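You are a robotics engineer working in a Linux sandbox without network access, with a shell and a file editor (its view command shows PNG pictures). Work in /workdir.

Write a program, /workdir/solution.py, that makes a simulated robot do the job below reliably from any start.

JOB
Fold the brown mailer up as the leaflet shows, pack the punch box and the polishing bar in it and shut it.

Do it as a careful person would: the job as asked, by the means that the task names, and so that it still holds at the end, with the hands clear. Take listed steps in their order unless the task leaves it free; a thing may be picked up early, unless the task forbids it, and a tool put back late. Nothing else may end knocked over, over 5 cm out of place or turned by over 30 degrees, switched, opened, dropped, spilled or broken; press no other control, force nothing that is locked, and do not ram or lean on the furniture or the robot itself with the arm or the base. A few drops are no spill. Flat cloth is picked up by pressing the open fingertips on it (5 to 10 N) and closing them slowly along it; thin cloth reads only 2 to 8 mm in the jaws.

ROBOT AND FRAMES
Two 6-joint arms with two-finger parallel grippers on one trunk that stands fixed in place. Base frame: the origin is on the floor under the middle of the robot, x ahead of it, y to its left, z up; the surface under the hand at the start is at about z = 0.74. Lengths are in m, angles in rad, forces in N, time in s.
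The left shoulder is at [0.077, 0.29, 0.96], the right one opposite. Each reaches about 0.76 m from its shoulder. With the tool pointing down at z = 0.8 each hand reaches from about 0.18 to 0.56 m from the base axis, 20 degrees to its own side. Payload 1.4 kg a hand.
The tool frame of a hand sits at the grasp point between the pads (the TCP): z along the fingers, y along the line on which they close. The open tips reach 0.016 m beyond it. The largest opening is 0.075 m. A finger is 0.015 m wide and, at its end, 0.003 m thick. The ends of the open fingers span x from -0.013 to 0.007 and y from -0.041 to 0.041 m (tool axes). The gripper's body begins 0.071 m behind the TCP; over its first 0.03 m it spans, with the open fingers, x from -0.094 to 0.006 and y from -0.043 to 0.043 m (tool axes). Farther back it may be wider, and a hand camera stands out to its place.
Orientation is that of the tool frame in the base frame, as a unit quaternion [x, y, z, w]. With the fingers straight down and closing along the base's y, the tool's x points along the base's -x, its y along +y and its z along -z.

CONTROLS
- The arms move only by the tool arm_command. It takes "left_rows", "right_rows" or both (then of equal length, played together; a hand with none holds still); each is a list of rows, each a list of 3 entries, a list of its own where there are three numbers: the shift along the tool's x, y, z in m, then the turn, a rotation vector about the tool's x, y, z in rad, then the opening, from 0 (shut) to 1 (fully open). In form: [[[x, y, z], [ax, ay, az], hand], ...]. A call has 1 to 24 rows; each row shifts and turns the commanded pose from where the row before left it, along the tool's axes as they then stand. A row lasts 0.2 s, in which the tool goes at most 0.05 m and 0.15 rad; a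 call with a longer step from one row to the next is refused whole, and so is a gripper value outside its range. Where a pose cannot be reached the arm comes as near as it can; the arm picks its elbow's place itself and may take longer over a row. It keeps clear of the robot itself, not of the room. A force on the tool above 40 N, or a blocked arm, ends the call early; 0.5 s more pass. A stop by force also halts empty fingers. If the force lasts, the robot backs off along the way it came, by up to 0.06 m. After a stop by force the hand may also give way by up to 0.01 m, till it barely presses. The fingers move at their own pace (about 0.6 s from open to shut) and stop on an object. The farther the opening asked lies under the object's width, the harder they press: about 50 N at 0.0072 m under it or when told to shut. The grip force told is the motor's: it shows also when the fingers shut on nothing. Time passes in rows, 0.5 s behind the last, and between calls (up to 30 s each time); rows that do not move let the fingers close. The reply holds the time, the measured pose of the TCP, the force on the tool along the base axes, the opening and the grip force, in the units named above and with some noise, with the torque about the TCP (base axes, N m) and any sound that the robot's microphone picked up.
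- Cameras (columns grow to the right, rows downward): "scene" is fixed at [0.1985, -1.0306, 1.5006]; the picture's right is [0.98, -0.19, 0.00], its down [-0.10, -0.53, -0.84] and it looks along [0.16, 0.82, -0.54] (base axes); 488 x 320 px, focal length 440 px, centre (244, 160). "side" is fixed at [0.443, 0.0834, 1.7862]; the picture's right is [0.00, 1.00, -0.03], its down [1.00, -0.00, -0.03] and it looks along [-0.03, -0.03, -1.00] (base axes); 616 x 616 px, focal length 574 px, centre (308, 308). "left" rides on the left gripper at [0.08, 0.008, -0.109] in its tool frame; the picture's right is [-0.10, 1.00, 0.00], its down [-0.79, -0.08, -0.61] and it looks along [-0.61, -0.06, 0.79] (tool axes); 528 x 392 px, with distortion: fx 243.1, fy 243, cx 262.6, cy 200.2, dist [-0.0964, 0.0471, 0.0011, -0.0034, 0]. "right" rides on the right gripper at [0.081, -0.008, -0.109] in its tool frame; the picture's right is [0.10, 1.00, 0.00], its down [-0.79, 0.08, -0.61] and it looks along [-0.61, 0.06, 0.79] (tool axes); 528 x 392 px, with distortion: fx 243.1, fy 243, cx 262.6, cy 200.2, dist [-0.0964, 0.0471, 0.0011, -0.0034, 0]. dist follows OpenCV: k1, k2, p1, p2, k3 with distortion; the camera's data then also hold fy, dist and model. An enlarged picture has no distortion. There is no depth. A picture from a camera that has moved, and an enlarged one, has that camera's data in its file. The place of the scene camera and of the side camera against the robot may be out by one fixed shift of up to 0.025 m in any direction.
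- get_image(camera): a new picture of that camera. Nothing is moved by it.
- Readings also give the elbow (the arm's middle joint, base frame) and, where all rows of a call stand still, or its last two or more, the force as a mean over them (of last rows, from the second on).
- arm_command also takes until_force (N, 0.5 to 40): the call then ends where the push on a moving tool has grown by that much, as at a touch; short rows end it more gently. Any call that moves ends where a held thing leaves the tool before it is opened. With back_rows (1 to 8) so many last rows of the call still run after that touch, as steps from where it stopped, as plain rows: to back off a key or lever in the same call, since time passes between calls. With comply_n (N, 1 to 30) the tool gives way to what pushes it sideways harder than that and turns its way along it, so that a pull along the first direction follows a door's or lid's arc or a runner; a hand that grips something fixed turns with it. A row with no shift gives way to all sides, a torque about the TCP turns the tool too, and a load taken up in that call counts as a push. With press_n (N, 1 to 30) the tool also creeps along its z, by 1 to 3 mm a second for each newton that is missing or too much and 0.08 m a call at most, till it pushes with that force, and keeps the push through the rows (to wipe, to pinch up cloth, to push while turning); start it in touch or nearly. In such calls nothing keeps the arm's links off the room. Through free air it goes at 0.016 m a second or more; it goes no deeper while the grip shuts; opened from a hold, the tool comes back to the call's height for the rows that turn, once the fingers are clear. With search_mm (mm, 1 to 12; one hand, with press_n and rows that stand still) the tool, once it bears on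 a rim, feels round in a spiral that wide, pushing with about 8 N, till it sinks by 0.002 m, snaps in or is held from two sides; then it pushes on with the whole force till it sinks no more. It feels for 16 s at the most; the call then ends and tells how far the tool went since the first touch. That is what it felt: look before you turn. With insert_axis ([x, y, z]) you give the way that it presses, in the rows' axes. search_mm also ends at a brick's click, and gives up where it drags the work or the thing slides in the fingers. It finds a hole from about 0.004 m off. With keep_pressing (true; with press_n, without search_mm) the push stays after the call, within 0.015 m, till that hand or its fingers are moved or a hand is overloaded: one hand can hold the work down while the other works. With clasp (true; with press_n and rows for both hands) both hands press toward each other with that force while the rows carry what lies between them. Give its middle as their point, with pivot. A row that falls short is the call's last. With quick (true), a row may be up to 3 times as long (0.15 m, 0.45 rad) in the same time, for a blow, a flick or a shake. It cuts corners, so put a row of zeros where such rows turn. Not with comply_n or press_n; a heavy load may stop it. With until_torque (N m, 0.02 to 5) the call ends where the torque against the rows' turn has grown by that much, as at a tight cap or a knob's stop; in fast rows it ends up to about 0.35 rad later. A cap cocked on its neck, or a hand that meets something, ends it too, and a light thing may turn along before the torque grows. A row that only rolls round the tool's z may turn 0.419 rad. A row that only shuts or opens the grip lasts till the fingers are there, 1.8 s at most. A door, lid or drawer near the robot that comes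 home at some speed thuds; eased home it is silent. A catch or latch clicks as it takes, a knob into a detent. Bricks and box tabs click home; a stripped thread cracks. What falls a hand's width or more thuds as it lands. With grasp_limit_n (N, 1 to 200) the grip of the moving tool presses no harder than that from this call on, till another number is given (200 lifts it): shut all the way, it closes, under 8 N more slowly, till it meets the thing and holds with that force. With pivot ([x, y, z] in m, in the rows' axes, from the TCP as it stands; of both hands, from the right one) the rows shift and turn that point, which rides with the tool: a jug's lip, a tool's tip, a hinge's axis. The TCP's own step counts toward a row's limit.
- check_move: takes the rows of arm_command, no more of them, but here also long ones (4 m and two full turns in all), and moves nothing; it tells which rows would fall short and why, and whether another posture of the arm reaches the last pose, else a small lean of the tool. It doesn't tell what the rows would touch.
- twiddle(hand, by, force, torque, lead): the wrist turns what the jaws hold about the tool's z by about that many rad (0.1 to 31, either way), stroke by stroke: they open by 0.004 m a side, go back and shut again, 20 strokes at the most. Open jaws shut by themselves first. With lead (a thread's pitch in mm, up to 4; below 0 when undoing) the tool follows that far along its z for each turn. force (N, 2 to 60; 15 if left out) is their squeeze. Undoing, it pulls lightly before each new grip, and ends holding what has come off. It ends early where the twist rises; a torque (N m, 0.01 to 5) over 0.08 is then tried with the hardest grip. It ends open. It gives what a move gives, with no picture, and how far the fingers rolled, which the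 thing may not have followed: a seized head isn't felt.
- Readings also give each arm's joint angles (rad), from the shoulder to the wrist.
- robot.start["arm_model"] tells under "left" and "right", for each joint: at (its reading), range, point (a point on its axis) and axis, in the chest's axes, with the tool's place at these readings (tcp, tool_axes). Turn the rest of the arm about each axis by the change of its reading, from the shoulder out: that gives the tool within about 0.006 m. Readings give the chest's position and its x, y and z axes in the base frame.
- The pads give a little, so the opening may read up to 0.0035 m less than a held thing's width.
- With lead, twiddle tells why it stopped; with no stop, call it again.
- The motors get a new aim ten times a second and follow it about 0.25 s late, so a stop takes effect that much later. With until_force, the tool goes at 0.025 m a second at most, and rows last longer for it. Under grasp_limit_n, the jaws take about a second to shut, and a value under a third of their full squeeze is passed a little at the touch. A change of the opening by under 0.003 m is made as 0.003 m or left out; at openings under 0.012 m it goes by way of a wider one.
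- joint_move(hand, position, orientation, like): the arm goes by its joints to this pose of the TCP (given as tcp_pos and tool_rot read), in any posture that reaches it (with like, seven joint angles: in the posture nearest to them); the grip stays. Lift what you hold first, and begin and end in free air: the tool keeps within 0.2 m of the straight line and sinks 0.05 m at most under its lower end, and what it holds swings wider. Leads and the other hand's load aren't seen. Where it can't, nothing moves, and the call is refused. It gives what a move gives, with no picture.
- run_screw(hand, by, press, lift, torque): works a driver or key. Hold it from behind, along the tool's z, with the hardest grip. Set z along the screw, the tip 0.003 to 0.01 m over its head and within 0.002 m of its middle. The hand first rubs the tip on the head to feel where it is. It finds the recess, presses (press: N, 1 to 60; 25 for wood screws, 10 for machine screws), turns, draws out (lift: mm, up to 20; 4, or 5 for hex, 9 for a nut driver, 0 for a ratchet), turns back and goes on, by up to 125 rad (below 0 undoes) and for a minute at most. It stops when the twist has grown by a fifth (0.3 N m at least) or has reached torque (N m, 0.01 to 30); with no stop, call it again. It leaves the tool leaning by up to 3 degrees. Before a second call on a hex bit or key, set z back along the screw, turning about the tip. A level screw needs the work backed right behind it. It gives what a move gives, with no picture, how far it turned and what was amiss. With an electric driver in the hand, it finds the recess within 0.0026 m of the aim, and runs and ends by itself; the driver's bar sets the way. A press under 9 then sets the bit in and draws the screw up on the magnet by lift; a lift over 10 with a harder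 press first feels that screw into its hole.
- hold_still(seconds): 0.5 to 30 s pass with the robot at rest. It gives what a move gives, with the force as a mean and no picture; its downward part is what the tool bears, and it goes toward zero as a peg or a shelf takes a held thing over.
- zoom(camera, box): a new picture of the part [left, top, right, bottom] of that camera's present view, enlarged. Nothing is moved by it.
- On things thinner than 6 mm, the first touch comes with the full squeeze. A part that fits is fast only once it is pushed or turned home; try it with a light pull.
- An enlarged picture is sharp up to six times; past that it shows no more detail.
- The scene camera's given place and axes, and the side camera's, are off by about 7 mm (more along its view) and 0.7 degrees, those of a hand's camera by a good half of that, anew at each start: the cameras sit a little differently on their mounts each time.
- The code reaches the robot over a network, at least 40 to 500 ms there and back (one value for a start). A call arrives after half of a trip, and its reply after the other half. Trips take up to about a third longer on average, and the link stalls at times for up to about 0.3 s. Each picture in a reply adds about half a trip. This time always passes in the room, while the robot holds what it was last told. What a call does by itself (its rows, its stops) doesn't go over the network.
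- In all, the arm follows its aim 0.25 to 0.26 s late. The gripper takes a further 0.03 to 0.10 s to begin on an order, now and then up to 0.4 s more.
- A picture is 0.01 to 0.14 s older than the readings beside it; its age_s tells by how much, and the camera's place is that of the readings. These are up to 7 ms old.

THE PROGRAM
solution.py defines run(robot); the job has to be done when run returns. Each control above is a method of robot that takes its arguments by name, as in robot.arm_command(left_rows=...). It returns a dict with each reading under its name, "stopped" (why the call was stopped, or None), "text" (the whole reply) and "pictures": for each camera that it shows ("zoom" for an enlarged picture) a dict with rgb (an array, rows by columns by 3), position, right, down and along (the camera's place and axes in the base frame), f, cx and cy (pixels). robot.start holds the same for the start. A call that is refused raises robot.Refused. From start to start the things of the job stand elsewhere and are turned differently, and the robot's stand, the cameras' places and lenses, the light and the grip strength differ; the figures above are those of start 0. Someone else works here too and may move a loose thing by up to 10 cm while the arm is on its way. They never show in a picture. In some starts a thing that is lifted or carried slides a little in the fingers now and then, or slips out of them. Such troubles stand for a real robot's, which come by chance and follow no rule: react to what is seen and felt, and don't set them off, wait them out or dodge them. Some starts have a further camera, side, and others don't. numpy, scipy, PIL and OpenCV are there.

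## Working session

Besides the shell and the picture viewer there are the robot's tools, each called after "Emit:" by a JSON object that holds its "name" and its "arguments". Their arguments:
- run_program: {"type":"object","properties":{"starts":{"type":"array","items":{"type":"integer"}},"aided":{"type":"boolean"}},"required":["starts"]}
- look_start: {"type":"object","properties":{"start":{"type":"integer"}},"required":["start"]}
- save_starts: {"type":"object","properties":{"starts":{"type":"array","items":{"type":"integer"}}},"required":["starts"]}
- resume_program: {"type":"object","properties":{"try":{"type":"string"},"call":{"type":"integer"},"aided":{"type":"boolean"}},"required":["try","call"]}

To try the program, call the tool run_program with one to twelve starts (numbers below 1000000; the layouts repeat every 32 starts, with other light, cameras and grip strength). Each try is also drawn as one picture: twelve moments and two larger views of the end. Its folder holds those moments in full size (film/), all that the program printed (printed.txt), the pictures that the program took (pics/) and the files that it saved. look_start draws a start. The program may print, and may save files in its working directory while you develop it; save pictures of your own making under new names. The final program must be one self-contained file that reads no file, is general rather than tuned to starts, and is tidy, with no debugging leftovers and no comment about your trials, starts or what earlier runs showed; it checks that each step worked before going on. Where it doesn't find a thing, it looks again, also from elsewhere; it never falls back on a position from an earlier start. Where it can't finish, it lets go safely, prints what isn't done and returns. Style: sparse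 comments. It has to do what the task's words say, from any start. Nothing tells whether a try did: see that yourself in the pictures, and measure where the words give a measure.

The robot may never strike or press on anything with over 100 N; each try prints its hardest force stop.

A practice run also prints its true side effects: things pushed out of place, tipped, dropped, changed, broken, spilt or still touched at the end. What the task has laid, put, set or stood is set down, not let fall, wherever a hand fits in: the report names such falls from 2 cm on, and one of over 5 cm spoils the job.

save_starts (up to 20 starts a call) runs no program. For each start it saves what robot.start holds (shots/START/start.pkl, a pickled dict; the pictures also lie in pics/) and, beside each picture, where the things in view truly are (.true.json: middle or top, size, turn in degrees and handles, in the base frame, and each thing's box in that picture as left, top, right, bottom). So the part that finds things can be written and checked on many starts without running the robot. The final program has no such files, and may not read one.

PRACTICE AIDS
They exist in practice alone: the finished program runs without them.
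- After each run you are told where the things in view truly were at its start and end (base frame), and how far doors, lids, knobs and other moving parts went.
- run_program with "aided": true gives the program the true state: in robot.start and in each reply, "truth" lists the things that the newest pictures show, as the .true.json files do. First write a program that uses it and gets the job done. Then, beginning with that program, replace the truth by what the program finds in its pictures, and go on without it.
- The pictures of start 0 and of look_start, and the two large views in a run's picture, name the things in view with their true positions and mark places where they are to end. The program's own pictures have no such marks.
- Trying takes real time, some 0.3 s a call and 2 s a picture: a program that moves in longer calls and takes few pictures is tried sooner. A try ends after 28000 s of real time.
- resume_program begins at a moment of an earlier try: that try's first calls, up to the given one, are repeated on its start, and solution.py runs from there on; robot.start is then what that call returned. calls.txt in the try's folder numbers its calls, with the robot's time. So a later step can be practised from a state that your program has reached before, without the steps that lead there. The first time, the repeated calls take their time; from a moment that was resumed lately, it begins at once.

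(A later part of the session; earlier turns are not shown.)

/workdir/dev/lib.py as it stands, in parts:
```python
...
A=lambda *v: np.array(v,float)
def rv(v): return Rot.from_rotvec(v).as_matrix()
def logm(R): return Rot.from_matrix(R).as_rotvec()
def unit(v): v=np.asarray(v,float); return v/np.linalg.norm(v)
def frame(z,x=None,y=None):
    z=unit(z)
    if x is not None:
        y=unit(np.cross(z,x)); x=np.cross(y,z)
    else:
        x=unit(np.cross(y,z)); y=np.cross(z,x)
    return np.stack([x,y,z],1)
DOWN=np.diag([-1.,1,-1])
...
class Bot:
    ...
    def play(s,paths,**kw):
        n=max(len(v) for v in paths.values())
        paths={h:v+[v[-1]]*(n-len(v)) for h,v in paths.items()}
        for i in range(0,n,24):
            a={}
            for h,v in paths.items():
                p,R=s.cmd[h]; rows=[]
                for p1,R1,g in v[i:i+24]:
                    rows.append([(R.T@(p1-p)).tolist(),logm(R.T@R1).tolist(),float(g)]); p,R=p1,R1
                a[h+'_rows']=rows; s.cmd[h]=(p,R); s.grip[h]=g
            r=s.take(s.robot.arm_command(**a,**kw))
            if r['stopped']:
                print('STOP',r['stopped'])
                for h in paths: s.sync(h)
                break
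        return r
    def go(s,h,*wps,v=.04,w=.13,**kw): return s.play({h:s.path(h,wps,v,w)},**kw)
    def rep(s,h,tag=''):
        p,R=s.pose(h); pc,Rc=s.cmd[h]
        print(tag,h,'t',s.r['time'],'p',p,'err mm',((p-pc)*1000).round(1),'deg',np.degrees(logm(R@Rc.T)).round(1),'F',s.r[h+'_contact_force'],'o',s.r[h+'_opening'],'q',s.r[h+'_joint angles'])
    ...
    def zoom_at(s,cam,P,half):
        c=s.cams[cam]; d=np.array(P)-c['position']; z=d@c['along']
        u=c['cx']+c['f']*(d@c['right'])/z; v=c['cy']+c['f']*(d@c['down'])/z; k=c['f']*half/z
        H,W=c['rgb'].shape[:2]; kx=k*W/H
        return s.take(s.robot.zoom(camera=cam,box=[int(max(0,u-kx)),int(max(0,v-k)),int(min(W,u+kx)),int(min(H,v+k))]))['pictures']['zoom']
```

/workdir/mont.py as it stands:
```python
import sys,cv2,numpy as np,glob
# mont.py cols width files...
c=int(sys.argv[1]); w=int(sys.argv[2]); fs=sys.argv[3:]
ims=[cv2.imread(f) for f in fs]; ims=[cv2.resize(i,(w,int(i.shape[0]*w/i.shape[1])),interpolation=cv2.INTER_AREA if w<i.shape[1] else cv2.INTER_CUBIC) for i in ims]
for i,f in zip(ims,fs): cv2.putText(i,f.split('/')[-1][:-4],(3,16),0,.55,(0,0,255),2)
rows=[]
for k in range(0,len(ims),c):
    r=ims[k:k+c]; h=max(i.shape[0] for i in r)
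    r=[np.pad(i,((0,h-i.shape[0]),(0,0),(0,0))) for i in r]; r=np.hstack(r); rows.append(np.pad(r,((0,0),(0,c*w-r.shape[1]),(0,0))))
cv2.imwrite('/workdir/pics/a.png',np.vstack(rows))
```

View /workdir/pics/a.png

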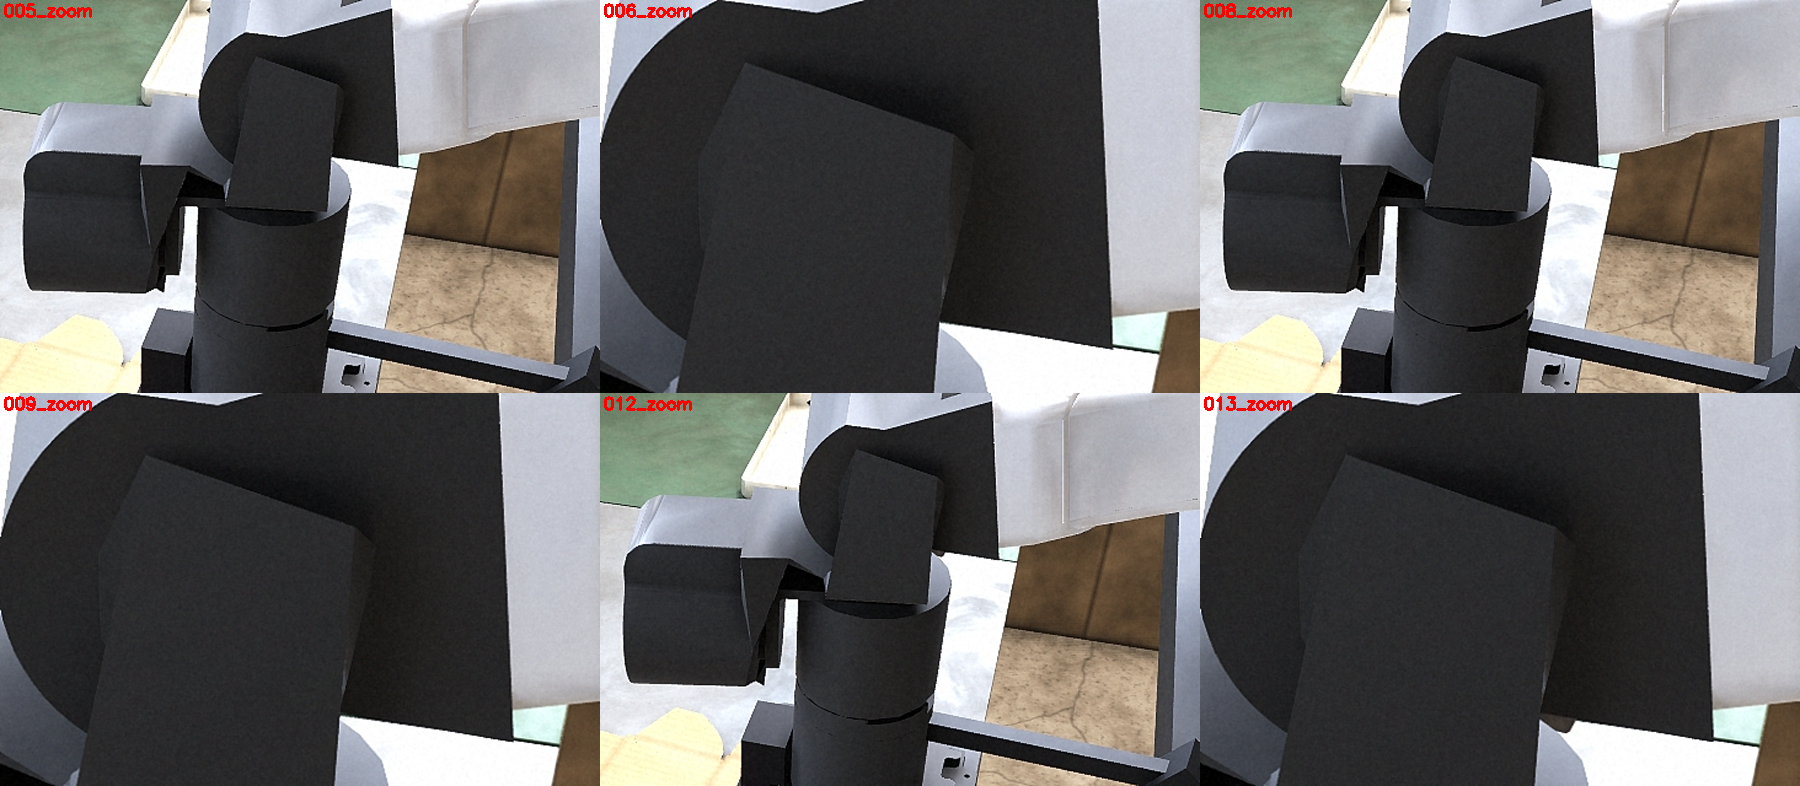

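```bash
cd /workdir; cat > dev/kin.py <<'E'
SIDE={'left':1,'right':-1}
QLO=A(-2.583,-1.536,.035,-1.536,.035,-2.059); QHI=A(3.019,2.059,3.054,1.536,3.107,2.059)
UPPER,FORE,BEND,WRIST,TOOL=.264,.2522,.2402,.074,A(.0438,0,.1665)
def shoulder(h): return A(.06,.3*SIDE[h],.96)
def fk(h,q,links=False):
    s=SIDE[h]; a=-s*q[0]; e=A(np.cos(a),np.sin(a),0); n=A(-e[1],e[0],0); Z=A(0,0,1)
    d=lambda t:e*np.sin(t)+Z*np.cos(t)
    S=shoulder(h)+.02*e; E=S+UPPER*d(q[1]); J=E+FORE*d(q[1]+q[2]-BEND); t=q[1]+q[2]+q[3]; W=J+WRIST*d(t)
    k=d(t-np.pi/2)
    R=np.stack([-k,n,d(t)],1)@rv([-s*(q[4]-np.pi/2),0,0])@rv([0,0,-s*q[5]])
    if links: return S,E,J,W,W+R@TOOL,R
    return W+R@TOOL,R
def ik(h,p,R):
    s=SIDE[h]; W=np.asarray(p)-R@TOOL-shoulder(h); a=np.arctan2(W[1],W[0])
    e=A(np.cos(a),np.sin(a),0); n=A(-e[1],e[0],0); z=R[:,2]
    q5=np.pi/2+s*np.arcsin(np.clip(z@n,-1,1)); t=np.arctan2(z@e,z[2])%(2*np.pi)
    r=np.hypot(W[0],W[1])-.02-WRIST*np.sin(t); hh=W[2]-WRIST*np.cos(t); L=np.hypot(r,hh)
    c=(L*L-UPPER**2-FORE**2)/(2*UPPER*FORE)
    if abs(c)>1: return None
    b=np.arccos(c); q2=np.arctan2(r,hh)-np.arctan2(FORE*np.sin(b),UPPER+FORE*c)
    k=e*np.sin(t-np.pi/2)+A(0,0,np.cos(t-np.pi/2)); y=np.cross(z,-k)
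    return A(-s*a,q2,b+BEND,t-q2-b-BEND,q5,-s*np.arctan2(R[:,0]@y,R[:,0]@-k))
def margin(h,p,R):
    q=ik(h,p,R)
    return -9 if q is None else min(np.min(q-QLO),np.min(QHI-q),q[2]-BEND-.15)
E
cat > t.py <<'E'
exec(open('dev/lib.py').read()); exec(open('dev/kin.py').read())
for s in range(0,32,3):
    d=pickle.load(open(f'shots/{s}/start.pkl','rb'))
    for h in SIDE:
        q=np.delete(d[h+'_joint angles'],2); p,R=fk(h,q); R0=Rot.from_quat(d[h+'_tool_rot']).as_matrix()
        print(s,h,q,((p-d[h+'_tcp_pos'])*1000).round(1),np.degrees(logm(R@R0.T)).round(2),np.abs(ik(h,p,R)-q).max().round(5),d['chest position'],d[h+'_tcp_pos'])
print(fk('right',[0.499, 0.087, 1.955, 1.012, 1.937, 2.053])[0],'[ 0.3607 -0.1622  0.9248]')
print(fk('right',[-0.007, 0.171, 2.768, -1.532, 0.826, 0.686])[0],'[ 0.4145 -0.1697  0.9874]')
for s in range(32):
    d=pickle.load(open(f'shots/{s}/start.pkl','rb')); print(s,d['pictures']['scene']['position'],d['pictures']['scene']['f'],d['pictures']['side']['position'],d['pictures']['side']['f'],d['pictures']['left']['f'])
E
python3 t.py
```

```text
0 left [0.529 0.253 1.531 1.356 1.576 0.529] [ 0.1 -0.  -0.4] [-0.02  0.11  0.  ] 0.0 [0.0, 0.0001, 0.9599] [0.3088, 0.1299, 0.9821]
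0 right [0.686 0.131 1.543 1.461 1.566 0.686] [ 0.  -0.1 -0.2] [-0.01 -0.    0.12] 0.0 [0.0, 0.0001, 0.9599] [0.2524, -0.1055, 1.0158]
3 left [-0.688  0.072  1.672  1.384  1.588 -0.686] [ 0.2 -0.4 -0.2] [-0.    0.02 -0.11] 0.0 [-0.0001, 0.0001, 0.9598] [0.2412, 0.4891, 1.0]
3 right [-0.473  0.087  1.707  1.34   1.592 -0.466] [-0.4 -0.1  0.1] [-0.02 -0.07 -0.06] 0.0 [-0.0001, 0.0001, 0.9598] [0.2793, -0.438, 0.9869]
6 left [0.773 0.304 1.581 1.25  1.564 0.77 ] [-0.  -0.1 -0.4] [ 0.03  0.   -0.06] 0.0 [0.0001, -0.0001, 0.9599] [0.2675, 0.0535, 0.9532]
6 right [0.161 0.075 1.632 1.433 1.564 0.161] [-0.  -0.  -0.2] [ 0.06 -0.03  0.  ] 0.0 [0.0001, -0.0001, 0.9599] [0.3033, -0.2522, 1.0091]
9 left [-0.684  0.436  1.398  1.297  1.59  -0.684] [ 0.4 -0.1  0. ] [ 0.09 -0.12 -0.11] 0.0 [-0.0002, 0.0001, 0.96] [0.3131, 0.5466, 0.9532]
9 right [-0.534  0.112  1.824  1.206  1.574 -0.531] [-0.  -0.1 -0.5] [0.08 0.11 0.06] 0.0 [-0.0002, 0.0001, 0.96] [0.2739, -0.4527, 0.951]
12 left [-0.888  0.393  1.463  1.276  1.592 -0.885] [-0.2 -0.4 -0.7] [-0.07  0.14 -0.05] 0.0 [0.0001, -0.0002, 0.9601] [0.2505, 0.5937, 0.9532]
12 right [0.791 0.34  1.534 1.264 1.574 0.787] [-0.1 -0.2 -0.2] [-0.1   0.07 -0.  ] 0.0 [0.0001, -0.0002, 0.9601] [0.2702, -0.0439, 0.9525]
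15 left [0.559 0.305 1.585 1.251 1.564 0.555] [-0.2 -0.2 -0.3] [-0.01 -0.05 -0.11] 0.0 [0.0001, 0.0001, 0.9598] [0.3132, 0.1134, 0.9519]
15 right [-0.559  0.093  1.676  1.365  1.587 -0.557] [ 0.1  0.2 -0.3] [ 0.01  0.01 -0.  ] 0.0 [0.0001, 0.0001, 0.9598] [0.2676, -0.4606, 0.9934]
18 left [0.26  0.206 1.527 1.41  1.578 0.258] [ 0.8 -0.  -0. ] [-0.04 -0.03 -0.11] 0.0 [0.0, -0.0, 0.9602] [0.3299, 0.2177, 0.9976]
18 right [0.616 0.405 1.445 1.288 1.578 0.613] [ 0.2 -0.2 -0.2] [-0.1  -0.06 -0.06] 0.0 [0.0, -0.0, 0.9602] [0.3243, -0.0832, 0.9522]
21 left [0.581 0.344 1.527 1.264 1.562 0.579] [ 0.1  0.3 -0. ] [ 0.06  0.07 -0.  ] 0.0 [0.0001, -0.0002, 0.9601] [0.3182, 0.0997, 0.9529]
21 right [0.532 0.26  1.499 1.403 1.567 0.529] [ 0.   0.2 -0.3] [-0.06 -0.03  0.06] 0.0 [0.0001, -0.0002, 0.9601] [0.3044, -0.1299, 0.9889]
24 left [-0.686  0.428  1.417  1.283  1.578 -0.684] [ 0.2 -0.1 -0.4] [-0.1  0.   0. ] 0.0 [-0.0001, -0.0001, 0.9598] [0.3131, 0.5448, 0.9513]
24 right [-0.559  0.436  1.405  1.288  1.59  -0.555] [ 0.3 -0.6  0.2] [-0.17 -0.03 -0.12] 0.0 [-0.0001, -0.0001, 0.9598] [0.342, -0.507, 0.9511]
27 left [-0.782  0.075  1.637  1.428  1.578 -0.782] [ 0.5 -0.3 -0.2] [-0.1 -0.   0. ] 0.0 [-0.0, 0.0, 0.9599] [0.2214, 0.5063, 1.0081]
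27 right [-0.386  0.098  1.695  1.349  1.588 -0.384] [ 0.1 -0.2 -0.4] [ 0.01 -0.07  0.  ] 0.0 [-0.0, 0.0, 0.9599] [0.291, -0.4145, 0.9875]
30 left [0.159 0.075 1.602 1.461 1.564 0.161] [ 0.3 -0.1 -0.3] [-0.07 -0.03 -0.  ] 0.0 [0.0, 0.0001, 0.9602] [0.3026, 0.2529, 1.0166]
30 right [0.763 0.29  1.379 1.468 1.562 0.761] [-0.   0.2 -0.5] [-0.03  0.04  0.  ] 0.0 [0.0, 0.0001, 0.9602] [0.2655, -0.0599, 1.0088]
[ 0.3609 -0.1626  0.9246] [ 0.3607 -0.1622  0.9248]
[ 0.4147 -0.1692  0.9878] [ 0.4145 -0.1697  0.9874]
0 [ 0.1985 -1.0306  1.5006] 439.6 [0.443  0.0834 1.7862] 574.3 243.1
1 [0.2717 1.3828 1.8495] 439.6 [ 0.3845 -0.1209  1.8624] 846.2 243.1
2 [0.6647 0.9273 1.7106] 439.6 [0.2341 0.2051 1.7943] 525.9 243.1
3 [ 0.4416 -0.741   1.5213] 396.5 [0.1872 0.0926 1.8266] 506.3 243.1
4 [0.8267 0.4002 1.5556] 351.3 [ 0.337  -0.0462  1.7806] 496.7 243.1
5 [0.4285 0.9211 1.9523] 439.6 [0.1302 0.1934 1.8351] 575.1 243.1
6 [0.1543 0.5434 1.3943] 438.2 [ 0.0622 -0.378   2.015 ] 809.3 243.1
7 [ 0.4306 -0.5677  1.4681] 323.8 [0.6062 0.0724 1.7255] 569.3 243.1
8 [0.3003 0.733  1.4191] 412.9 [ 0.1572 -0.1151  1.7171] 657.5 243.1
9 [ 0.1503 -0.5396  1.6043] 296.1 [ 0.5219 -0.0713  1.8609] 697.7 243.1
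10 [0.2329 0.5807 1.4623] 379.8 [ 0.2097 -0.2486  1.7134] 521.9 243.1
11 [ 0.7311 -0.873   1.4101] 399.9 [ 0.3856 -0.1464  1.8192] 556.0 243.1
12 [ 0.1304 -0.7939  1.6228] 439.6 [ 0.2287 -0.0402  1.7582] 726.0 243.1
13 [0.7215 0.6599 1.6052] 404.0 [0.1689 0.154  1.771 ] 605.0 243.1
14 [0.0352 0.5997 1.992 ] 420.6 [0.1391 0.0123 2.2005] 704.7 243.1
15 [0.3443 0.6228 1.493 ] 317.7 [ 0.5789 -0.2908  1.7698] 637.7 243.1
16 [0.2846 0.5383 1.6331] 384.1 [ 0.2325 -0.2867  2.1202] 741.1 243.1
17 [0.2249 0.7701 1.8565] 439.5 [ 0.2363 -0.2016  1.7765] 627.7 243.1
18 [0.1168 0.6722 1.5009] 365.6 [ 0.475  -0.0109  1.8125] 648.1 243.1
19 [0.3302 0.4861 1.4713] 391.7 [ 0.1285 -0.2191  1.671 ] 584.4 243.1
20 [ 0.7172 -0.7593  1.4776] 357.7 [ 0.2392 -0.3522  1.758 ] 541.1 243.1
21 [ 0.0335 -0.6224  1.3744] 439.6 [ 0.6639 -0.0397  1.6882] 658.6 243.1
22 [0.3987 0.6218 1.541 ] 413.7 [0.2757 0.0138 1.7673] 513.2 243.1
23 [0.2546 0.7452 1.3239] 361.2 [0.1677 0.2479 1.715 ] 515.5 243.1
24 [ 0.7024 -0.6724  1.5608] 439.6 [0.2942 0.1616 1.8552] 564.8 243.1
25 [ 0.2037 -0.754   1.3374] 389.5 [ 0.2931 -0.1034  1.7952] 507.6 243.1
26 [ 0.7362 -0.4635  1.6292] 356.4 [-0.0617 -0.313   2.0447] 840.1 243.1
27 [0.095  0.4535 1.6772] 420.1 [0.4073 0.298  2.173 ] 825.8 243.1
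28 [ 0.3511 -0.7023  1.3641] 397.3 [0.2799 0.2002 1.8053] 647.4 243.1
29 [ 0.2539 -0.6772  1.5231] 439.6 [ 0.1518 -0.1592  1.8017] 535.8 243.1
30 [0.1605 0.7807 1.3633] 411.4 [ 0.2401 -0.0154  1.7627] 624.9 243.1
31 [0.2948 0.7977 1.9528] 439.6 [0.3421 0.0749 1.8461] 437.5 243.1
```

```bash
cd /workdir; cat > mk.sh <<'E'
#!/bin/bash
cat /workdir/dev/kin_head.py /workdir/dev/lib.py /workdir/dev/kin.py "$@" > /workdir/solution.py
E
touch dev/kin_head.py
python3 - <<'E'
s=open('dev/lib.py').read()
s=s.replace("    def rep(s","""    def jpath(s,h,p,R,g=None):
        q0=ik(h,*s.cmd[h]); q1=ik(h,p,R); assert margin(h,p,R)>0,(h,q1); n=1; g=s.grip[h] if g is None else g
        while True:
            P=[fk(h,q0+(q1-q0)*k/n) for k in range(n+1)]
            if all(np.linalg.norm(a[0]-c[0])<.045 and np.linalg.norm(logm(a[1].T@c[1]))<.14 for a,c in zip(P,P[1:])): return [(*x,g) for x in P[1:]]
            n+=1
    def jgo(s,h,p,R,g=None): return s.play({h:s.jpath(h,p,R,g)})
    def rep(s""")
s=s.replace("        n=max(len(v) for v in paths.values())\n","""        n=max(len(v) for v in paths.values())
        for h,v in paths.items():
            m=min(margin(h,x[0],x[1]) for x in v)
            if m<0: raise RuntimeError(f'unreachable {h} {m} {[ik(h,x[0],x[1]) for x in v[-1:]]}')
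""")
open('dev/lib.py','w').write(s)
E
cat > dev/e1.py <<'E'
def run(robot):
    b=Bot(robot); b.cams=robot.start['pictures']
    c=b.cams['scene']; P=A(.42,.1,.92); ray=unit(P-c['position'])
    b.jgo('right',A(.3,-.35,1.0),DOWN)
    for ax in 'xy':
        best=None
        for a in range(0,360,10):
          for sg in(1,-1):
            z=rv(ray*np.radians(a))@unit(np.cross(ray,[1,0,0])); R=frame(z,**{ax:ray*sg}); m=margin('left',P,R)
            if z[2]<-.3 and(best is None or m>best[0]): best=m,R
        R=best[1]; print(best)
        b.jgo('left',P,R,0); b.go('left',(None,),(None,)); b.rep('left'); b.zoom_at('scene',P-R[:,2]*.09,.15); b.zoom_at('scene',P-R[:,2]*.03,.055)
        if ax=='x': b.go('left',(P,R,1),(P,R,1),(P,R,1)); b.zoom_at('scene',P-R[:,2]*.09,.15); b.zoom_at('scene',P-R[:,2]*.03,.055)
    b.jgo('left',A(.3,.35,1.0),DOWN)
    b.jgo('right',A(.5,-.2,.85),DOWN,0); b.rep('right')
    for z in (.77,.762,.758,.754,.75,.745,.74,.735):
        b.go('right',(A(.5,-.2,z),)); b.rep('right',z)
    for i in range(2): b.go('right',(None,)); b.rep('right','still')
    for z in (.74,.745,.75,.755,.76,.765,.77,.78):
        b.go('right',(A(.5,-.2,z),)); b.rep('right',z)
    for d in ([.002,0,0],)*4+([-.002,0,0],)*4+([0,.002,0],)*4+([0,-.002,0],)*4:
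        b.go('right',(b.cmd['right'][0]+d,)); b.rep('right',d)
E
./mk.sh dev/e1.py
```

```text
(no output)
```

Emit:
{"name": "run_program", "arguments": {"starts": [8]}}

```text
start 8: the program ran to its end; ended at 44 s after 48 calls; force stops 0; side effects: none; picture: runs/007_start8/film.png
truly, at the start (base frame, m): brown mailer middle [0.413, 0.066, 0.741], turned -97.0 degrees; punch box middle [0.423, 0.359, 0.748], turned 125.0 degrees; brown mailer inside top [0.417, 0.065, 0.743], turned -97.0 degrees; polishing bar middle [0.432, -0.291, 0.748], turned -141.0 degrees; brown mailer left front ear middle [0.349, 0.17, 0.741], turned to -0.0 degrees (shut 90.0, open 0.0); brown mailer left outer wall middle [0.425, 0.173, 0.741], turned to -0.0 degrees (shut 90.0, open 0.0); brown mailer left wall top middle [0.429, 0.206, 0.741], turned to -0.0 degrees (shut 90.0, open 0.0); brown mailer right inner wall middle [0.392, -0.106, 0.741], turned to -0.0 degrees (shut 90.0, open 0.0); brown mailer front wall middle [0.336, 0.075, 0.741], turned to 0.0 degrees (shut 90.0, open 0.0); brown mailer right wall top middle [0.396, -0.074, 0.741], turned to -0.0 degrees (shut 90.0, open 0.0); brown mailer left inner wall middle [0.433, 0.237, 0.741], turned to -0.0 degrees (shut 90.0, open 0.0); brown mailer right front ear middle [0.326, -0.02, 0.741], turned to -0.0 degrees (shut 90.0, open 0.0); brown mailer right outer wall middle [0.4, -0.041, 0.741], turned to -0.0 degrees (shut 90.0, open 0.0); brown mailer left back ear middle [0.499, 0.152, 0.741], turned to 0.0 degrees (shut 90.0, open 0.0); brown mailer back wall middle [0.489, 0.057, 0.741], turned to -0.0 degrees (shut 90.0, open 0.0); brown mailer right back ear middle [0.476, -0.038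, 0.741], turned to 0.0 degrees (shut 90.0, open 0.0)
truly, at the end (base frame, m): brown mailer middle [0.413, 0.066, 0.741], turned -97.0 degrees; punch box middle [0.423, 0.359, 0.748], turned 125.0 degrees; brown mailer inside top [0.417, 0.065, 0.743], turned -97.0 degrees; polishing bar middle [0.432, -0.291, 0.748], turned -141.0 degrees; brown mailer right inner wall middle [0.392, -0.106, 0.741], turned to -0.0 degrees (shut 90.0, open 0.0); brown mailer right wall top middle [0.396, -0.074, 0.741], turned to -0.0 degrees (shut 90.0, open 0.0); brown mailer right back ear middle [0.476, -0.038, 0.741], turned to 0.0 degrees (shut 90.0, open 0.0); brown mailer right lid wing middle [0.553, -0.04, 0.741], turned to 0.0 degrees (shut 90.0, open 0.0); brown mailer right outer wall middle [0.4, -0.041, 0.741], turned to -0.0 degrees (shut 90.0, open 0.0); brown mailer right front ear middle [0.326, -0.02, 0.741], turned to -0.0 degrees (shut 90.0, open 0.0); brown mailer lid middle [0.564, 0.048, 0.741], turned to -0.0 degrees (shut 90.0, open 0.0); brown mailer back wall middle [0.489, 0.057, 0.741], turned to -0.0 degrees (shut 90.0, open 0.0); brown mailer tuck flap middle [0.635, 0.04, 0.741], turned to -0.0 degrees (shut 90.0, open 0.0); brown mailer left inner wall middle [0.433, 0.237, 0.741], turned to -0.0 degrees (shut 90.0, open 0.0); brown mailer left front ear middle [0.349, 0.17, 0.741], turned to -0.0 degrees (shut 90.0, open 0.0); brown mailer front wall middle [0.336, 0.075, 0.741], turned to 0.0 degrees (shut 90.0, open 0.0)
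truly, parts that move: brown mailer left front ear turns from 90 (shut) to 0 (open) degrees: -0 at the start, -0 to -0 on the way, -0 at the end; brown mailer left outer wall turns from 90 (shut) to 0 (open) degrees: -0 at the start, -0 to -0 on the way, -0 at the end; brown mailer left wall top turns from 90 (shut) to 0 (open) degrees: -0 at the start, -0 to -0 on the way, -0 at the end; brown mailer right inner wall turns from 90 (shut) to 0 (open) degrees: -0 at the start, -0 to -0 on the way, -0 at the end; brown mailer front wall turns from 90 (shut) to 0 (open) degrees: 0 at the start, 0 to 0 on the way, 0 at the end; brown mailer right wall top turns from 90 (shut) to 0 (open) degrees: -0 at the start, -0 to -0 on the way, -0 at the end; brown mailer left inner wall turns from 90 (shut) to 0 (open) degrees: -0 at the start, -0 to -0 on the way, -0 at the end; brown mailer right front ear turns from 90 (shut) to 0 (open) degrees: -0 at the start, -0 to -0 on the way, -0 at the end
0.202, 1.072, 0.0, 0.991, 1.07, 1.567, 0.206]
[0.002, 0, 0] right t 34.3 p [ 0.5057 -0.199   0.7831] err mm [-0.3  1.   3.1] deg [ 0.3 -0.3 -0.2] F [-4.7, -1.5, 0.3] o 0.0 q [0.202, 1.082, 0.0, 0.97, 1.082, 1.567, 0.206]
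[0.002, 0, 0] right t 35.0 p [ 0.5078 -0.1985  0.7818] err mm [-0.2  1.5  1.8] deg [ 0.3 -0.3 -0.2] F [-5.2, 0.1, 0.0] o 0.0 q [0.202, 1.096, 0.0, 0.948, 1.089, 1.567, 0.204]
[-0.002, 0, 0] right t 35.8 p [ 0.5057 -0.1985  0.7798] err mm [-0.3  1.5 -0.2] deg [ 0.2 -0.1 -0.2] F [9.2, 1.3, -1.0] o 0.0 q [0.202, 1.094, 0.0, 0.958, 1.086, 1.567, 0.206]
[-0.002, 0, 0] right t 36.6 p [ 0.5013 -0.1984  0.7777] err mm [-2.7  1.6 -2.3] deg [ 0.1  0.6 -0.1] F [17.5, 2.7, -2.4] o 0.0 q [0.204, 1.091, 0.0, 0.977, 1.082, 1.567, 0.206]
[-0.002, 0, 0] right t 37.4 p [ 0.4986 -0.2003  0.7764] err mm [-3.4 -0.3 -3.6] deg [-0.   0.8 -0.2] F [-6.4, -0.3, -0.6] o 0.0 q [0.202, 1.082, 0.0, 1.0, 1.072, 1.567, 0.206]
[-0.002, 0, 0] right t 38.2 p [ 0.4974 -0.1993  0.7771] err mm [-2.6  0.7 -2.9] deg [ 0.1  0.7 -0.1] F [5.7, 0.7, -0.3] o 0.0 q [0.204, 1.073, 0.0, 1.016, 1.065, 1.567, 0.206]
[0, 0.002, 0] right t 39.0 p [ 0.4962 -0.1976  0.776 ] err mm [-3.8  0.4 -4. ] deg [-0.   0.8 -0.1] F [-2.0, -1.4, -1.0] o 0.0 q [0.209, 1.073, 0.0, 1.019, 1.063, 1.567, 0.209]
[0, 0.002, 0] right t 39.7 p [ 0.4962 -0.1959  0.7765] err mm [-3.8  0.1 -3.5] deg [-0.   0.7 -0.1] F [-7.5, -2.6, -0.8] o 0.0 q [0.211, 1.073, 0.0, 1.018, 1.063, 1.567, 0.213]
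[0, 0.002, 0] right t 40.5 p [ 0.4999 -0.1939  0.7797] err mm [-0.1  0.1 -0.3] deg [ 0.2  0.  -0.1] F [8.9, 0.6, -1.7] o 0.0 q [0.215, 1.072, 0.0, 1.005, 1.063, 1.567, 0.216]
[0, 0.002, 0] right t 41.3 p [ 0.5004 -0.192   0.7807] err mm [0.4 0.  0.7] deg [ 0.2 -0.1 -0.1] F [-3.3, -1.2, -0.6] o 0.0 q [0.218, 1.073, 0.0, 1.0, 1.066, 1.567, 0.22]
[0, -0.002, 0] right t 42.1 p [ 0.5011 -0.1926  0.781 ] err mm [1.1 1.4 1. ] deg [ 0.3 -0.2 -0.2] F [4.4, 1.6, 0.0] o 0.0 q [0.216, 1.072, 0.0, 0.998, 1.066, 1.567, 0.22]
[0, -0.002, 0] right t 42.9 p [ 0.4988 -0.1944  0.7792] err mm [-1.2  1.6 -0.8] deg [ 0.2  0.2 -0.2] F [12.8, 3.6, -2.2] o 0.0 q [0.213, 1.072, 0.0, 1.009, 1.065, 1.567, 0.218]
[0, -0.002, 0] right t 43.6 p [ 0.4991 -0.1957  0.7785] err mm [-0.9  2.3 -1.5] deg [ 0.2  0.2 -0.2] F [4.2, 0.1, -0.5] o 0.0 q [0.211, 1.073, 0.0, 1.009, 1.063, 1.567, 0.216]
[0, -0.002, 0] right t 44.4 p [ 0.4991 -0.1975  0.778 ] err mm [-0.9  2.5 -2. ] deg [ 0.1  0.2 -0.2] F [2.9, 0.1, 0.2] o 0.0 q [0.208, 1.073, 0.0, 1.011, 1.063, 1.567, 0.213]
```

```bash
cd /workdir; R=$(ls -d runs/* | tail -1); cut -c1-150 $R/printed.txt; python3 mont.py 3 660 $R/pics/*zoom.png
```

```text
(np.float64(0.5405483679341359), array([[-0.1469,  0.7577,  0.6358],
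       [ 0.7767, -0.3096,  0.5484],
       [ 0.6124,  0.5744, -0.5431]]))
 left t 6.2 p [0.4198 0.1019 0.9221] err mm [-0.2  1.9  2.1] deg [-0.4 -0.2  0.3] F [-0.3, 1.3, 0.8] o 0.0 q [0.892, 0.695, 0.0, 1.536, 0.96, 2.564, -
(np.float64(0.5410179549901395), array([[-0.7577, -0.1469,  0.6358],
       [ 0.3096,  0.7767,  0.5484],
       [-0.5744,  0.6124, -0.5431]]))
 left t 12.2 p [0.4195 0.0991 0.9175] err mm [-0.5 -0.9 -2.5] deg [ 0.5  0.5 -0.4] F [0.9, -2.5, -0.4] o 0.0 q [0.817, 0.616, 0.0, 1.47, 0.995, 2.564,
 right t 17.3 p [ 0.4997 -0.199   0.8534] err mm [-0.3  1.   3.4] deg [ 0.2 -0.1  0. ] F [-13.3, -3.1, -1.8] o 0.0 q [0.204, 0.993, 0.0, 0.86, 1.285, 
0.77 right t 18.3 p [ 0.4996 -0.1989  0.7725] err mm [-0.4  1.1  2.5] deg [ 0.2 -0.1  0. ] F [-10.0, -3.0, 2.0] o 0.0 q [0.206, 1.075, 0.0, 1.03, 1.03
0.762 right t 19.1 p [ 0.5006 -0.199   0.765 ] err mm [0.6 1.  3. ] deg [ 0.3 -0.3  0. ] F [-0.1, 1.1, 1.5] o 0.0 q [0.204, 1.086, 0.0, 1.038, 1.011, 
0.758 right t 19.8 p [ 0.4994 -0.199   0.7604] err mm [-0.6  1.   2.4] deg [0.2 0.  0. ] F [0.3, -0.2, 0.7] o 0.0 q [0.204, 1.094, 0.0, 1.04, 1.007, 1
0.754 right t 20.6 p [ 0.5005 -0.1984  0.7575] err mm [0.5 1.6 3.5] deg [ 0.2 -0.2  0. ] F [-2.1, -0.7, 0.6] o 0.0 q [0.204, 1.1, 0.0, 1.042, 0.997, 1
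0.75 right t 21.4 p [ 0.501  -0.1991  0.7554] err mm [1.  0.9 5.4] deg [ 0.2 -0.3 -0.1] F [0.3, 0.2, 2.6] o 0.0 q [0.204, 1.103, 0.0, 1.045, 0.988, 1.
0.745 right t 22.3 p [ 0.5008 -0.1985  0.7548] err mm [0.8 1.5 9.8] deg [ 0.2 -0.3  0. ] F [-5.7, -1.5, 3.9] o 0.0 q [0.206, 1.103, 0.0, 1.045, 0.986,
0.74 right t 23.1 p [ 0.5009 -0.1988  0.7547] err mm [ 0.9  1.2 14.7] deg [ 0.2 -0.3  0. ] F [-4.0, -1.5, 5.1] o 0.0 q [0.204, 1.103, 0.0, 1.045, 0.98
0.735 right t 23.9 p [ 0.5005 -0.1981  0.754 ] err mm [ 0.5  1.9 19. ] deg [ 0.2 -0.3  0. ] F [-3.7, -0.6, 9.0] o 0.0 q [0.206, 1.105, 0.0, 1.045, 0.9
still right t 24.6 p [ 0.5009 -0.1987  0.7545] err mm [ 0.9  1.3 19.5] deg [ 0.2 -0.3  0. ] F [-4.6, -0.2, 6.1] o 0.0 q [0.204, 1.105, 0.0, 1.045, 0.9
still right t 25.4 p [ 0.5009 -0.1987  0.7545] err mm [ 0.9  1.3 19.5] deg [ 0.2 -0.3  0. ] F [-4.5, -0.9, 6.3] o 0.0 q [0.204, 1.105, 0.0, 1.044, 0.9
0.74 right t 26.2 p [ 0.5008 -0.1981  0.7551] err mm [ 0.8  1.9 15.1] deg [ 0.2 -0.3  0. ] F [0.0, -1.4, 5.0] o 0.0 q [0.206, 1.103, 0.0, 1.044, 0.988
0.745 right t 27.0 p [ 0.5008 -0.1982  0.7556] err mm [ 0.8  1.8 10.6] deg [ 0.2 -0.3  0. ] F [1.2, -0.9, 2.6] o 0.0 q [0.206, 1.103, 0.0, 1.044, 0.99
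0.75 right t 27.8 p [ 0.5005 -0.1989  0.7558] err mm [0.5 1.1 5.8] deg [ 0.2 -0.2  0. ] F [-3.1, -0.3, 1.0] o 0.0 q [0.204, 1.101, 0.0, 1.044, 0.991, 
0.755 right t 28.6 p [ 0.5017 -0.1986  0.7576] err mm [1.7 1.4 2.6] deg [ 0.3 -0.3  0. ] F [9.8, 1.5, -1.9] o 0.0 q [0.204, 1.101, 0.0, 1.038, 0.995, 
0.76 right t 29.4 p [ 0.4997 -0.1982  0.7582] err mm [-0.3  1.8 -1.8] deg [0.2 0.  0. ] F [1.6, 0.7, -1.2] o 0.0 q [0.206, 1.101, 0.0, 1.037, 1.004, 1
0.765 right t 30.1 p [ 0.4981 -0.1987  0.7604] err mm [-1.9  1.3 -4.6] deg [0.1 0.5 0. ] F [0.0, 0.6, -1.3] o 0.0 q [0.206, 1.098, 0.0, 1.037, 1.016, 
0.77 right t 31.1 p [ 0.4982 -0.2006  0.7661] err mm [-1.8 -0.6 -3.9] deg [ 0.1  0.3 -0.2] F [-11.3, -1.0, 0.8] o 0.0 q [0.202, 1.087, 0.0, 1.033, 1.0
0.78 right t 31.9 p [ 0.4969 -0.1996  0.7755] err mm [-3.1  0.4 -4.5] deg [ 0.1  0.6 -0.1] F [-4.9, -1.1, -2.5] o 0.0 q [0.204, 1.07, 0.0, 1.03, 1.052
[0.002, 0, 0] right t 32.7 p [ 0.5014 -0.1996  0.7797] err mm [-0.6  0.4 -0.3] deg [ 0.2 -0.1 -0.1] F [-2.0, -0.6, -0.4] o 0.0 q [0.202, 1.07, 0.0, 1.
[0.002, 0, 0] right t 33.5 p [ 0.504  -0.1987  0.7834] err mm [0.  1.3 3.4] deg [ 0.3 -0.5 -0.1] F [-4.0, -0.3, 0.6] o 0.0 q [0.202, 1.072, 0.0, 0.991
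[0.002, 0, 0] right t 34.3 p [ 0.5057 -0.199   0.7831] err mm [-0.3  1.   3.1] deg [ 0.3 -0.3 -0.2] F [-4.7, -1.5, 0.3] o 0.0 q [0.202, 1.082, 0.0, 0.
[0.002, 0, 0] right t 35.0 p [ 0.5078 -0.1985  0.7818] err mm [-0.2  1.5  1.8] deg [ 0.3 -0.3 -0.2] F [-5.2, 0.1, 0.0] o 0.0 q [0.202, 1.096, 0.0, 0.9
[-0.002, 0, 0] right t 35.8 p [ 0.5057 -0.1985  0.7798] err mm [-0.3  1.5 -0.2] deg [ 0.2 -0.1 -0.2] F [9.2, 1.3, -1.0] o 0.0 q [0.202, 1.094, 0.0, 0.
[-0.002, 0, 0] right t 36.6 p [ 0.5013 -0.1984  0.7777] err mm [-2.7  1.6 -2.3] deg [ 0.1  0.6 -0.1] F [17.5, 2.7, -2.4] o 0.0 q [0.204, 1.091, 0.0, 0
[-0.002, 0, 0] right t 37.4 p [ 0.4986 -0.2003  0.7764] err mm [-3.4 -0.3 -3.6] deg [-0.   0.8 -0.2] F [-6.4, -0.3, -0.6] o 0.0 q [0.202, 1.082, 0.0, 
[-0.002, 0, 0] right t 38.2 p [ 0.4974 -0.1993  0.7771] err mm [-2.6  0.7 -2.9] deg [ 0.1  0.7 -0.1] F [5.7, 0.7, -0.3] o 0.0 q [0.204, 1.073, 0.0, 1.
[0, 0.002, 0] right t 39.0 p [ 0.4962 -0.1976  0.776 ] err mm [-3.8  0.4 -4. ] deg [-0.   0.8 -0.1] F [-2.0, -1.4, -1.0] o 0.0 q [0.209, 1.073, 0.0, 1
[0, 0.002, 0] right t 39.7 p [ 0.4962 -0.1959  0.7765] err mm [-3.8  0.1 -3.5] deg [-0.   0.7 -0.1] F [-7.5, -2.6, -0.8] o 0.0 q [0.211, 1.073, 0.0, 1
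[0, 0.002, 0] right t 40.5 p [ 0.4999 -0.1939  0.7797] err mm [-0.1  0.1 -0.3] deg [ 0.2  0.  -0.1] F [8.9, 0.6, -1.7] o 0.0 q [0.215, 1.072, 0.0, 1.0
[0, 0.002, 0] right t 41.3 p [ 0.5004 -0.192   0.7807] err mm [0.4 0.  0.7] deg [ 0.2 -0.1 -0.1] F [-3.3, -1.2, -0.6] o 0.0 q [0.218, 1.073, 0.0, 1.0,
[0, -0.002, 0] right t 42.1 p [ 0.5011 -0.1926  0.781 ] err mm [1.1 1.4 1. ] deg [ 0.3 -0.2 -0.2] F [4.4, 1.6, 0.0] o 0.0 q [0.216, 1.072, 0.0, 0.998,
[0, -0.002, 0] right t 42.9 p [ 0.4988 -0.1944  0.7792] err mm [-1.2  1.6 -0.8] deg [ 0.2  0.2 -0.2] F [12.8, 3.6, -2.2] o 0.0 q [0.213, 1.072, 0.0, 1
[0, -0.002, 0] right t 43.6 p [ 0.4991 -0.1957  0.7785] err mm [-0.9  2.3 -1.5] deg [ 0.2  0.2 -0.2] F [4.2, 0.1, -0.5] o 0.0 q [0.211, 1.073, 0.0, 1.
[0, -0.002, 0] right t 44.4 p [ 0.4991 -0.1975  0.778 ] err mm [-0.9  2.5 -2. ] deg [ 0.1  0.2 -0.2] F [2.9, 0.1, 0.2] o 0.0 q [0.208, 1.073, 0.0, 1.0
```

View /workdir/pics/a.png

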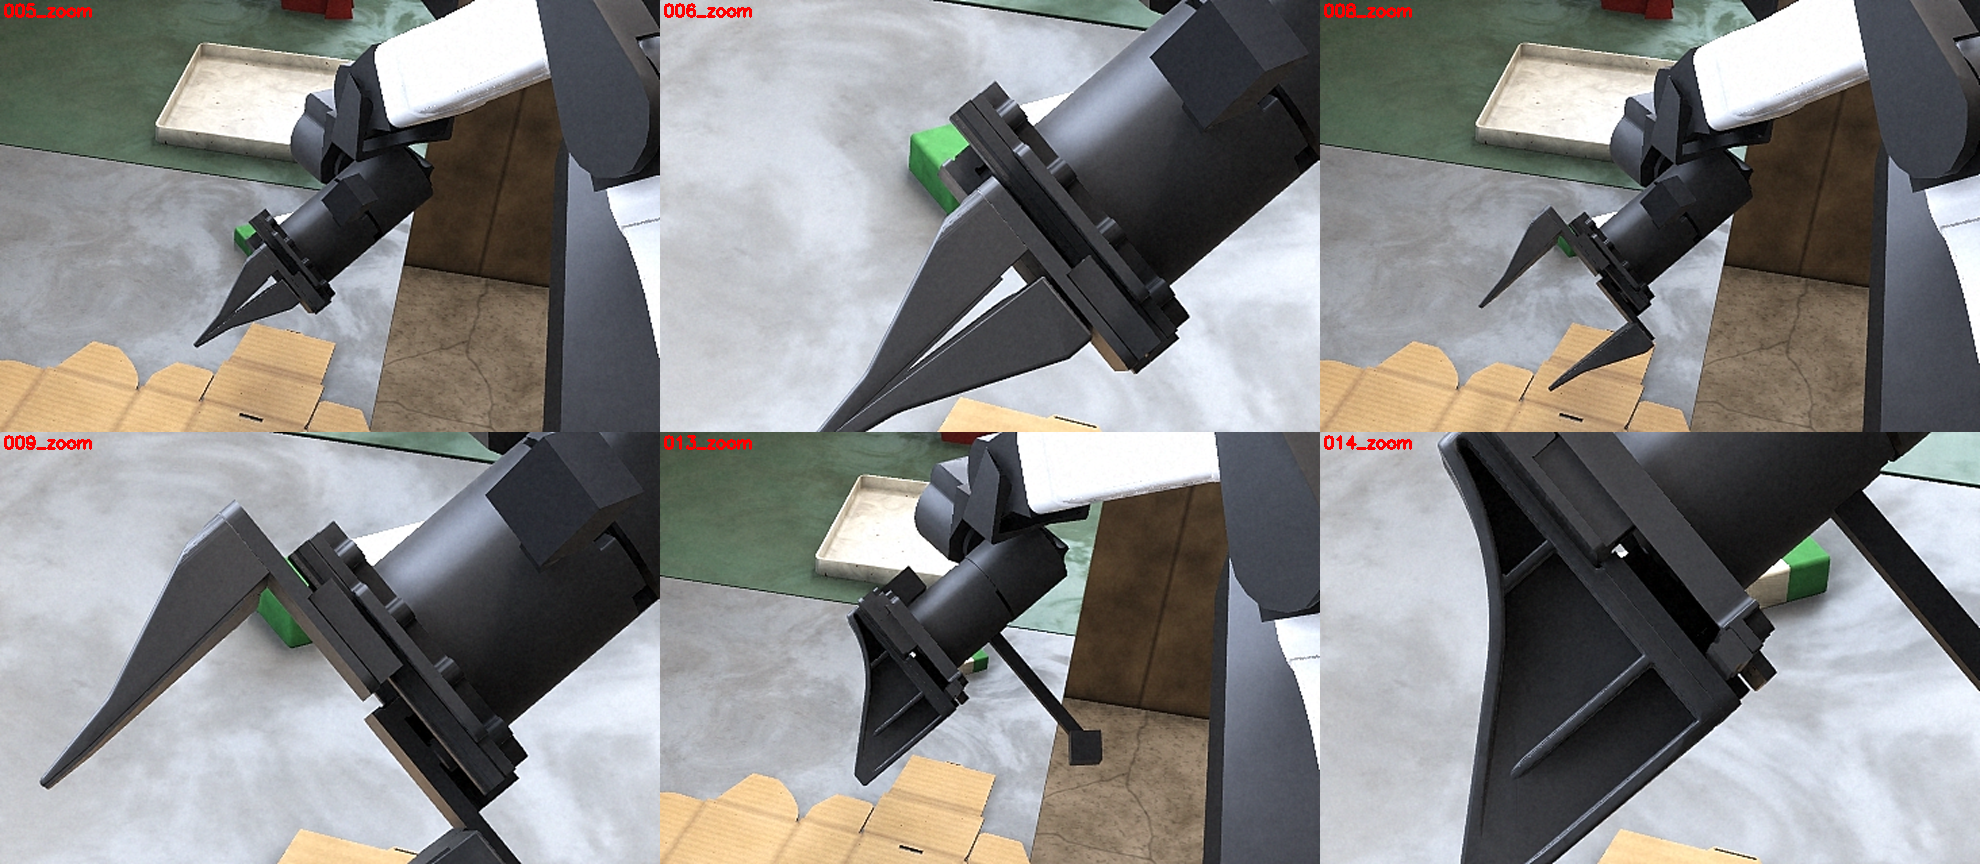

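```bash
cd /workdir
cat > t.py <<'E'
exec(open('dev/lib.py').read())
R1=np.array([[-0.1469,0.7577,0.6358],[0.7767,-0.3096,0.5484],[0.6124,0.5744,-0.5431]])
R2=np.array([[-0.7577,-0.1469,0.6358],[0.3096,0.7767,0.5484],[-0.5744,0.6124,-0.5431]])
out=[]
for n,R,P,ax in(('005',R1,A(.4198,.1019,.9221),1),('008',R1,A(.4198,.1019,.9221),1),('013',R2,A(.4195,.0991,.9175),0)):
    c=json.load(open(f'runs/007_start8/pics/{n}_zoom.json')); im=cv2.imread(f'runs/007_start8/pics/{n}_zoom.png')
    k=2.8; a,z=np.meshgrid(np.arange(-120,120,1/k)/1e3,np.arange(-260,50,1/k)/1e3)
    X=P+a[...,None]*R[:,ax]+z[...,None]*R[:,2]-c['position']; w=X@c['along']
    o=cv2.remap(im,(c['cx']+c['f']*(X@c['right'])/w).astype('f4'),(c['cy']+c['f']*(X@c['down'])/w).astype('f4'),cv2.INTER_CUBIC)
    o=(255*(o/255.)**.6).astype('u1'); g=o.copy()
    for x in range(-120,120,20): cv2.line(g,(int((x+120)*k),0),(int((x+120)*k),2000),(0,255,255)); cv2.putText(o,str(x),(int((x+120)*k),12),0,.4,(0,0,255))
    for x in range(-260,50,20): cv2.line(g,(0,int((x+260)*k)),(2000,int((x+260)*k)),(0,255,255)); cv2.putText(o,str(x),(0,int((x+260)*k)),0,.4,(0,0,255))
    out.append(cv2.addWeighted(o,.75,g,.25,0))
cv2.imwrite('pics/a.png',np.hstack(out))
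E
python3 t.py
```

```text
(no output)
```

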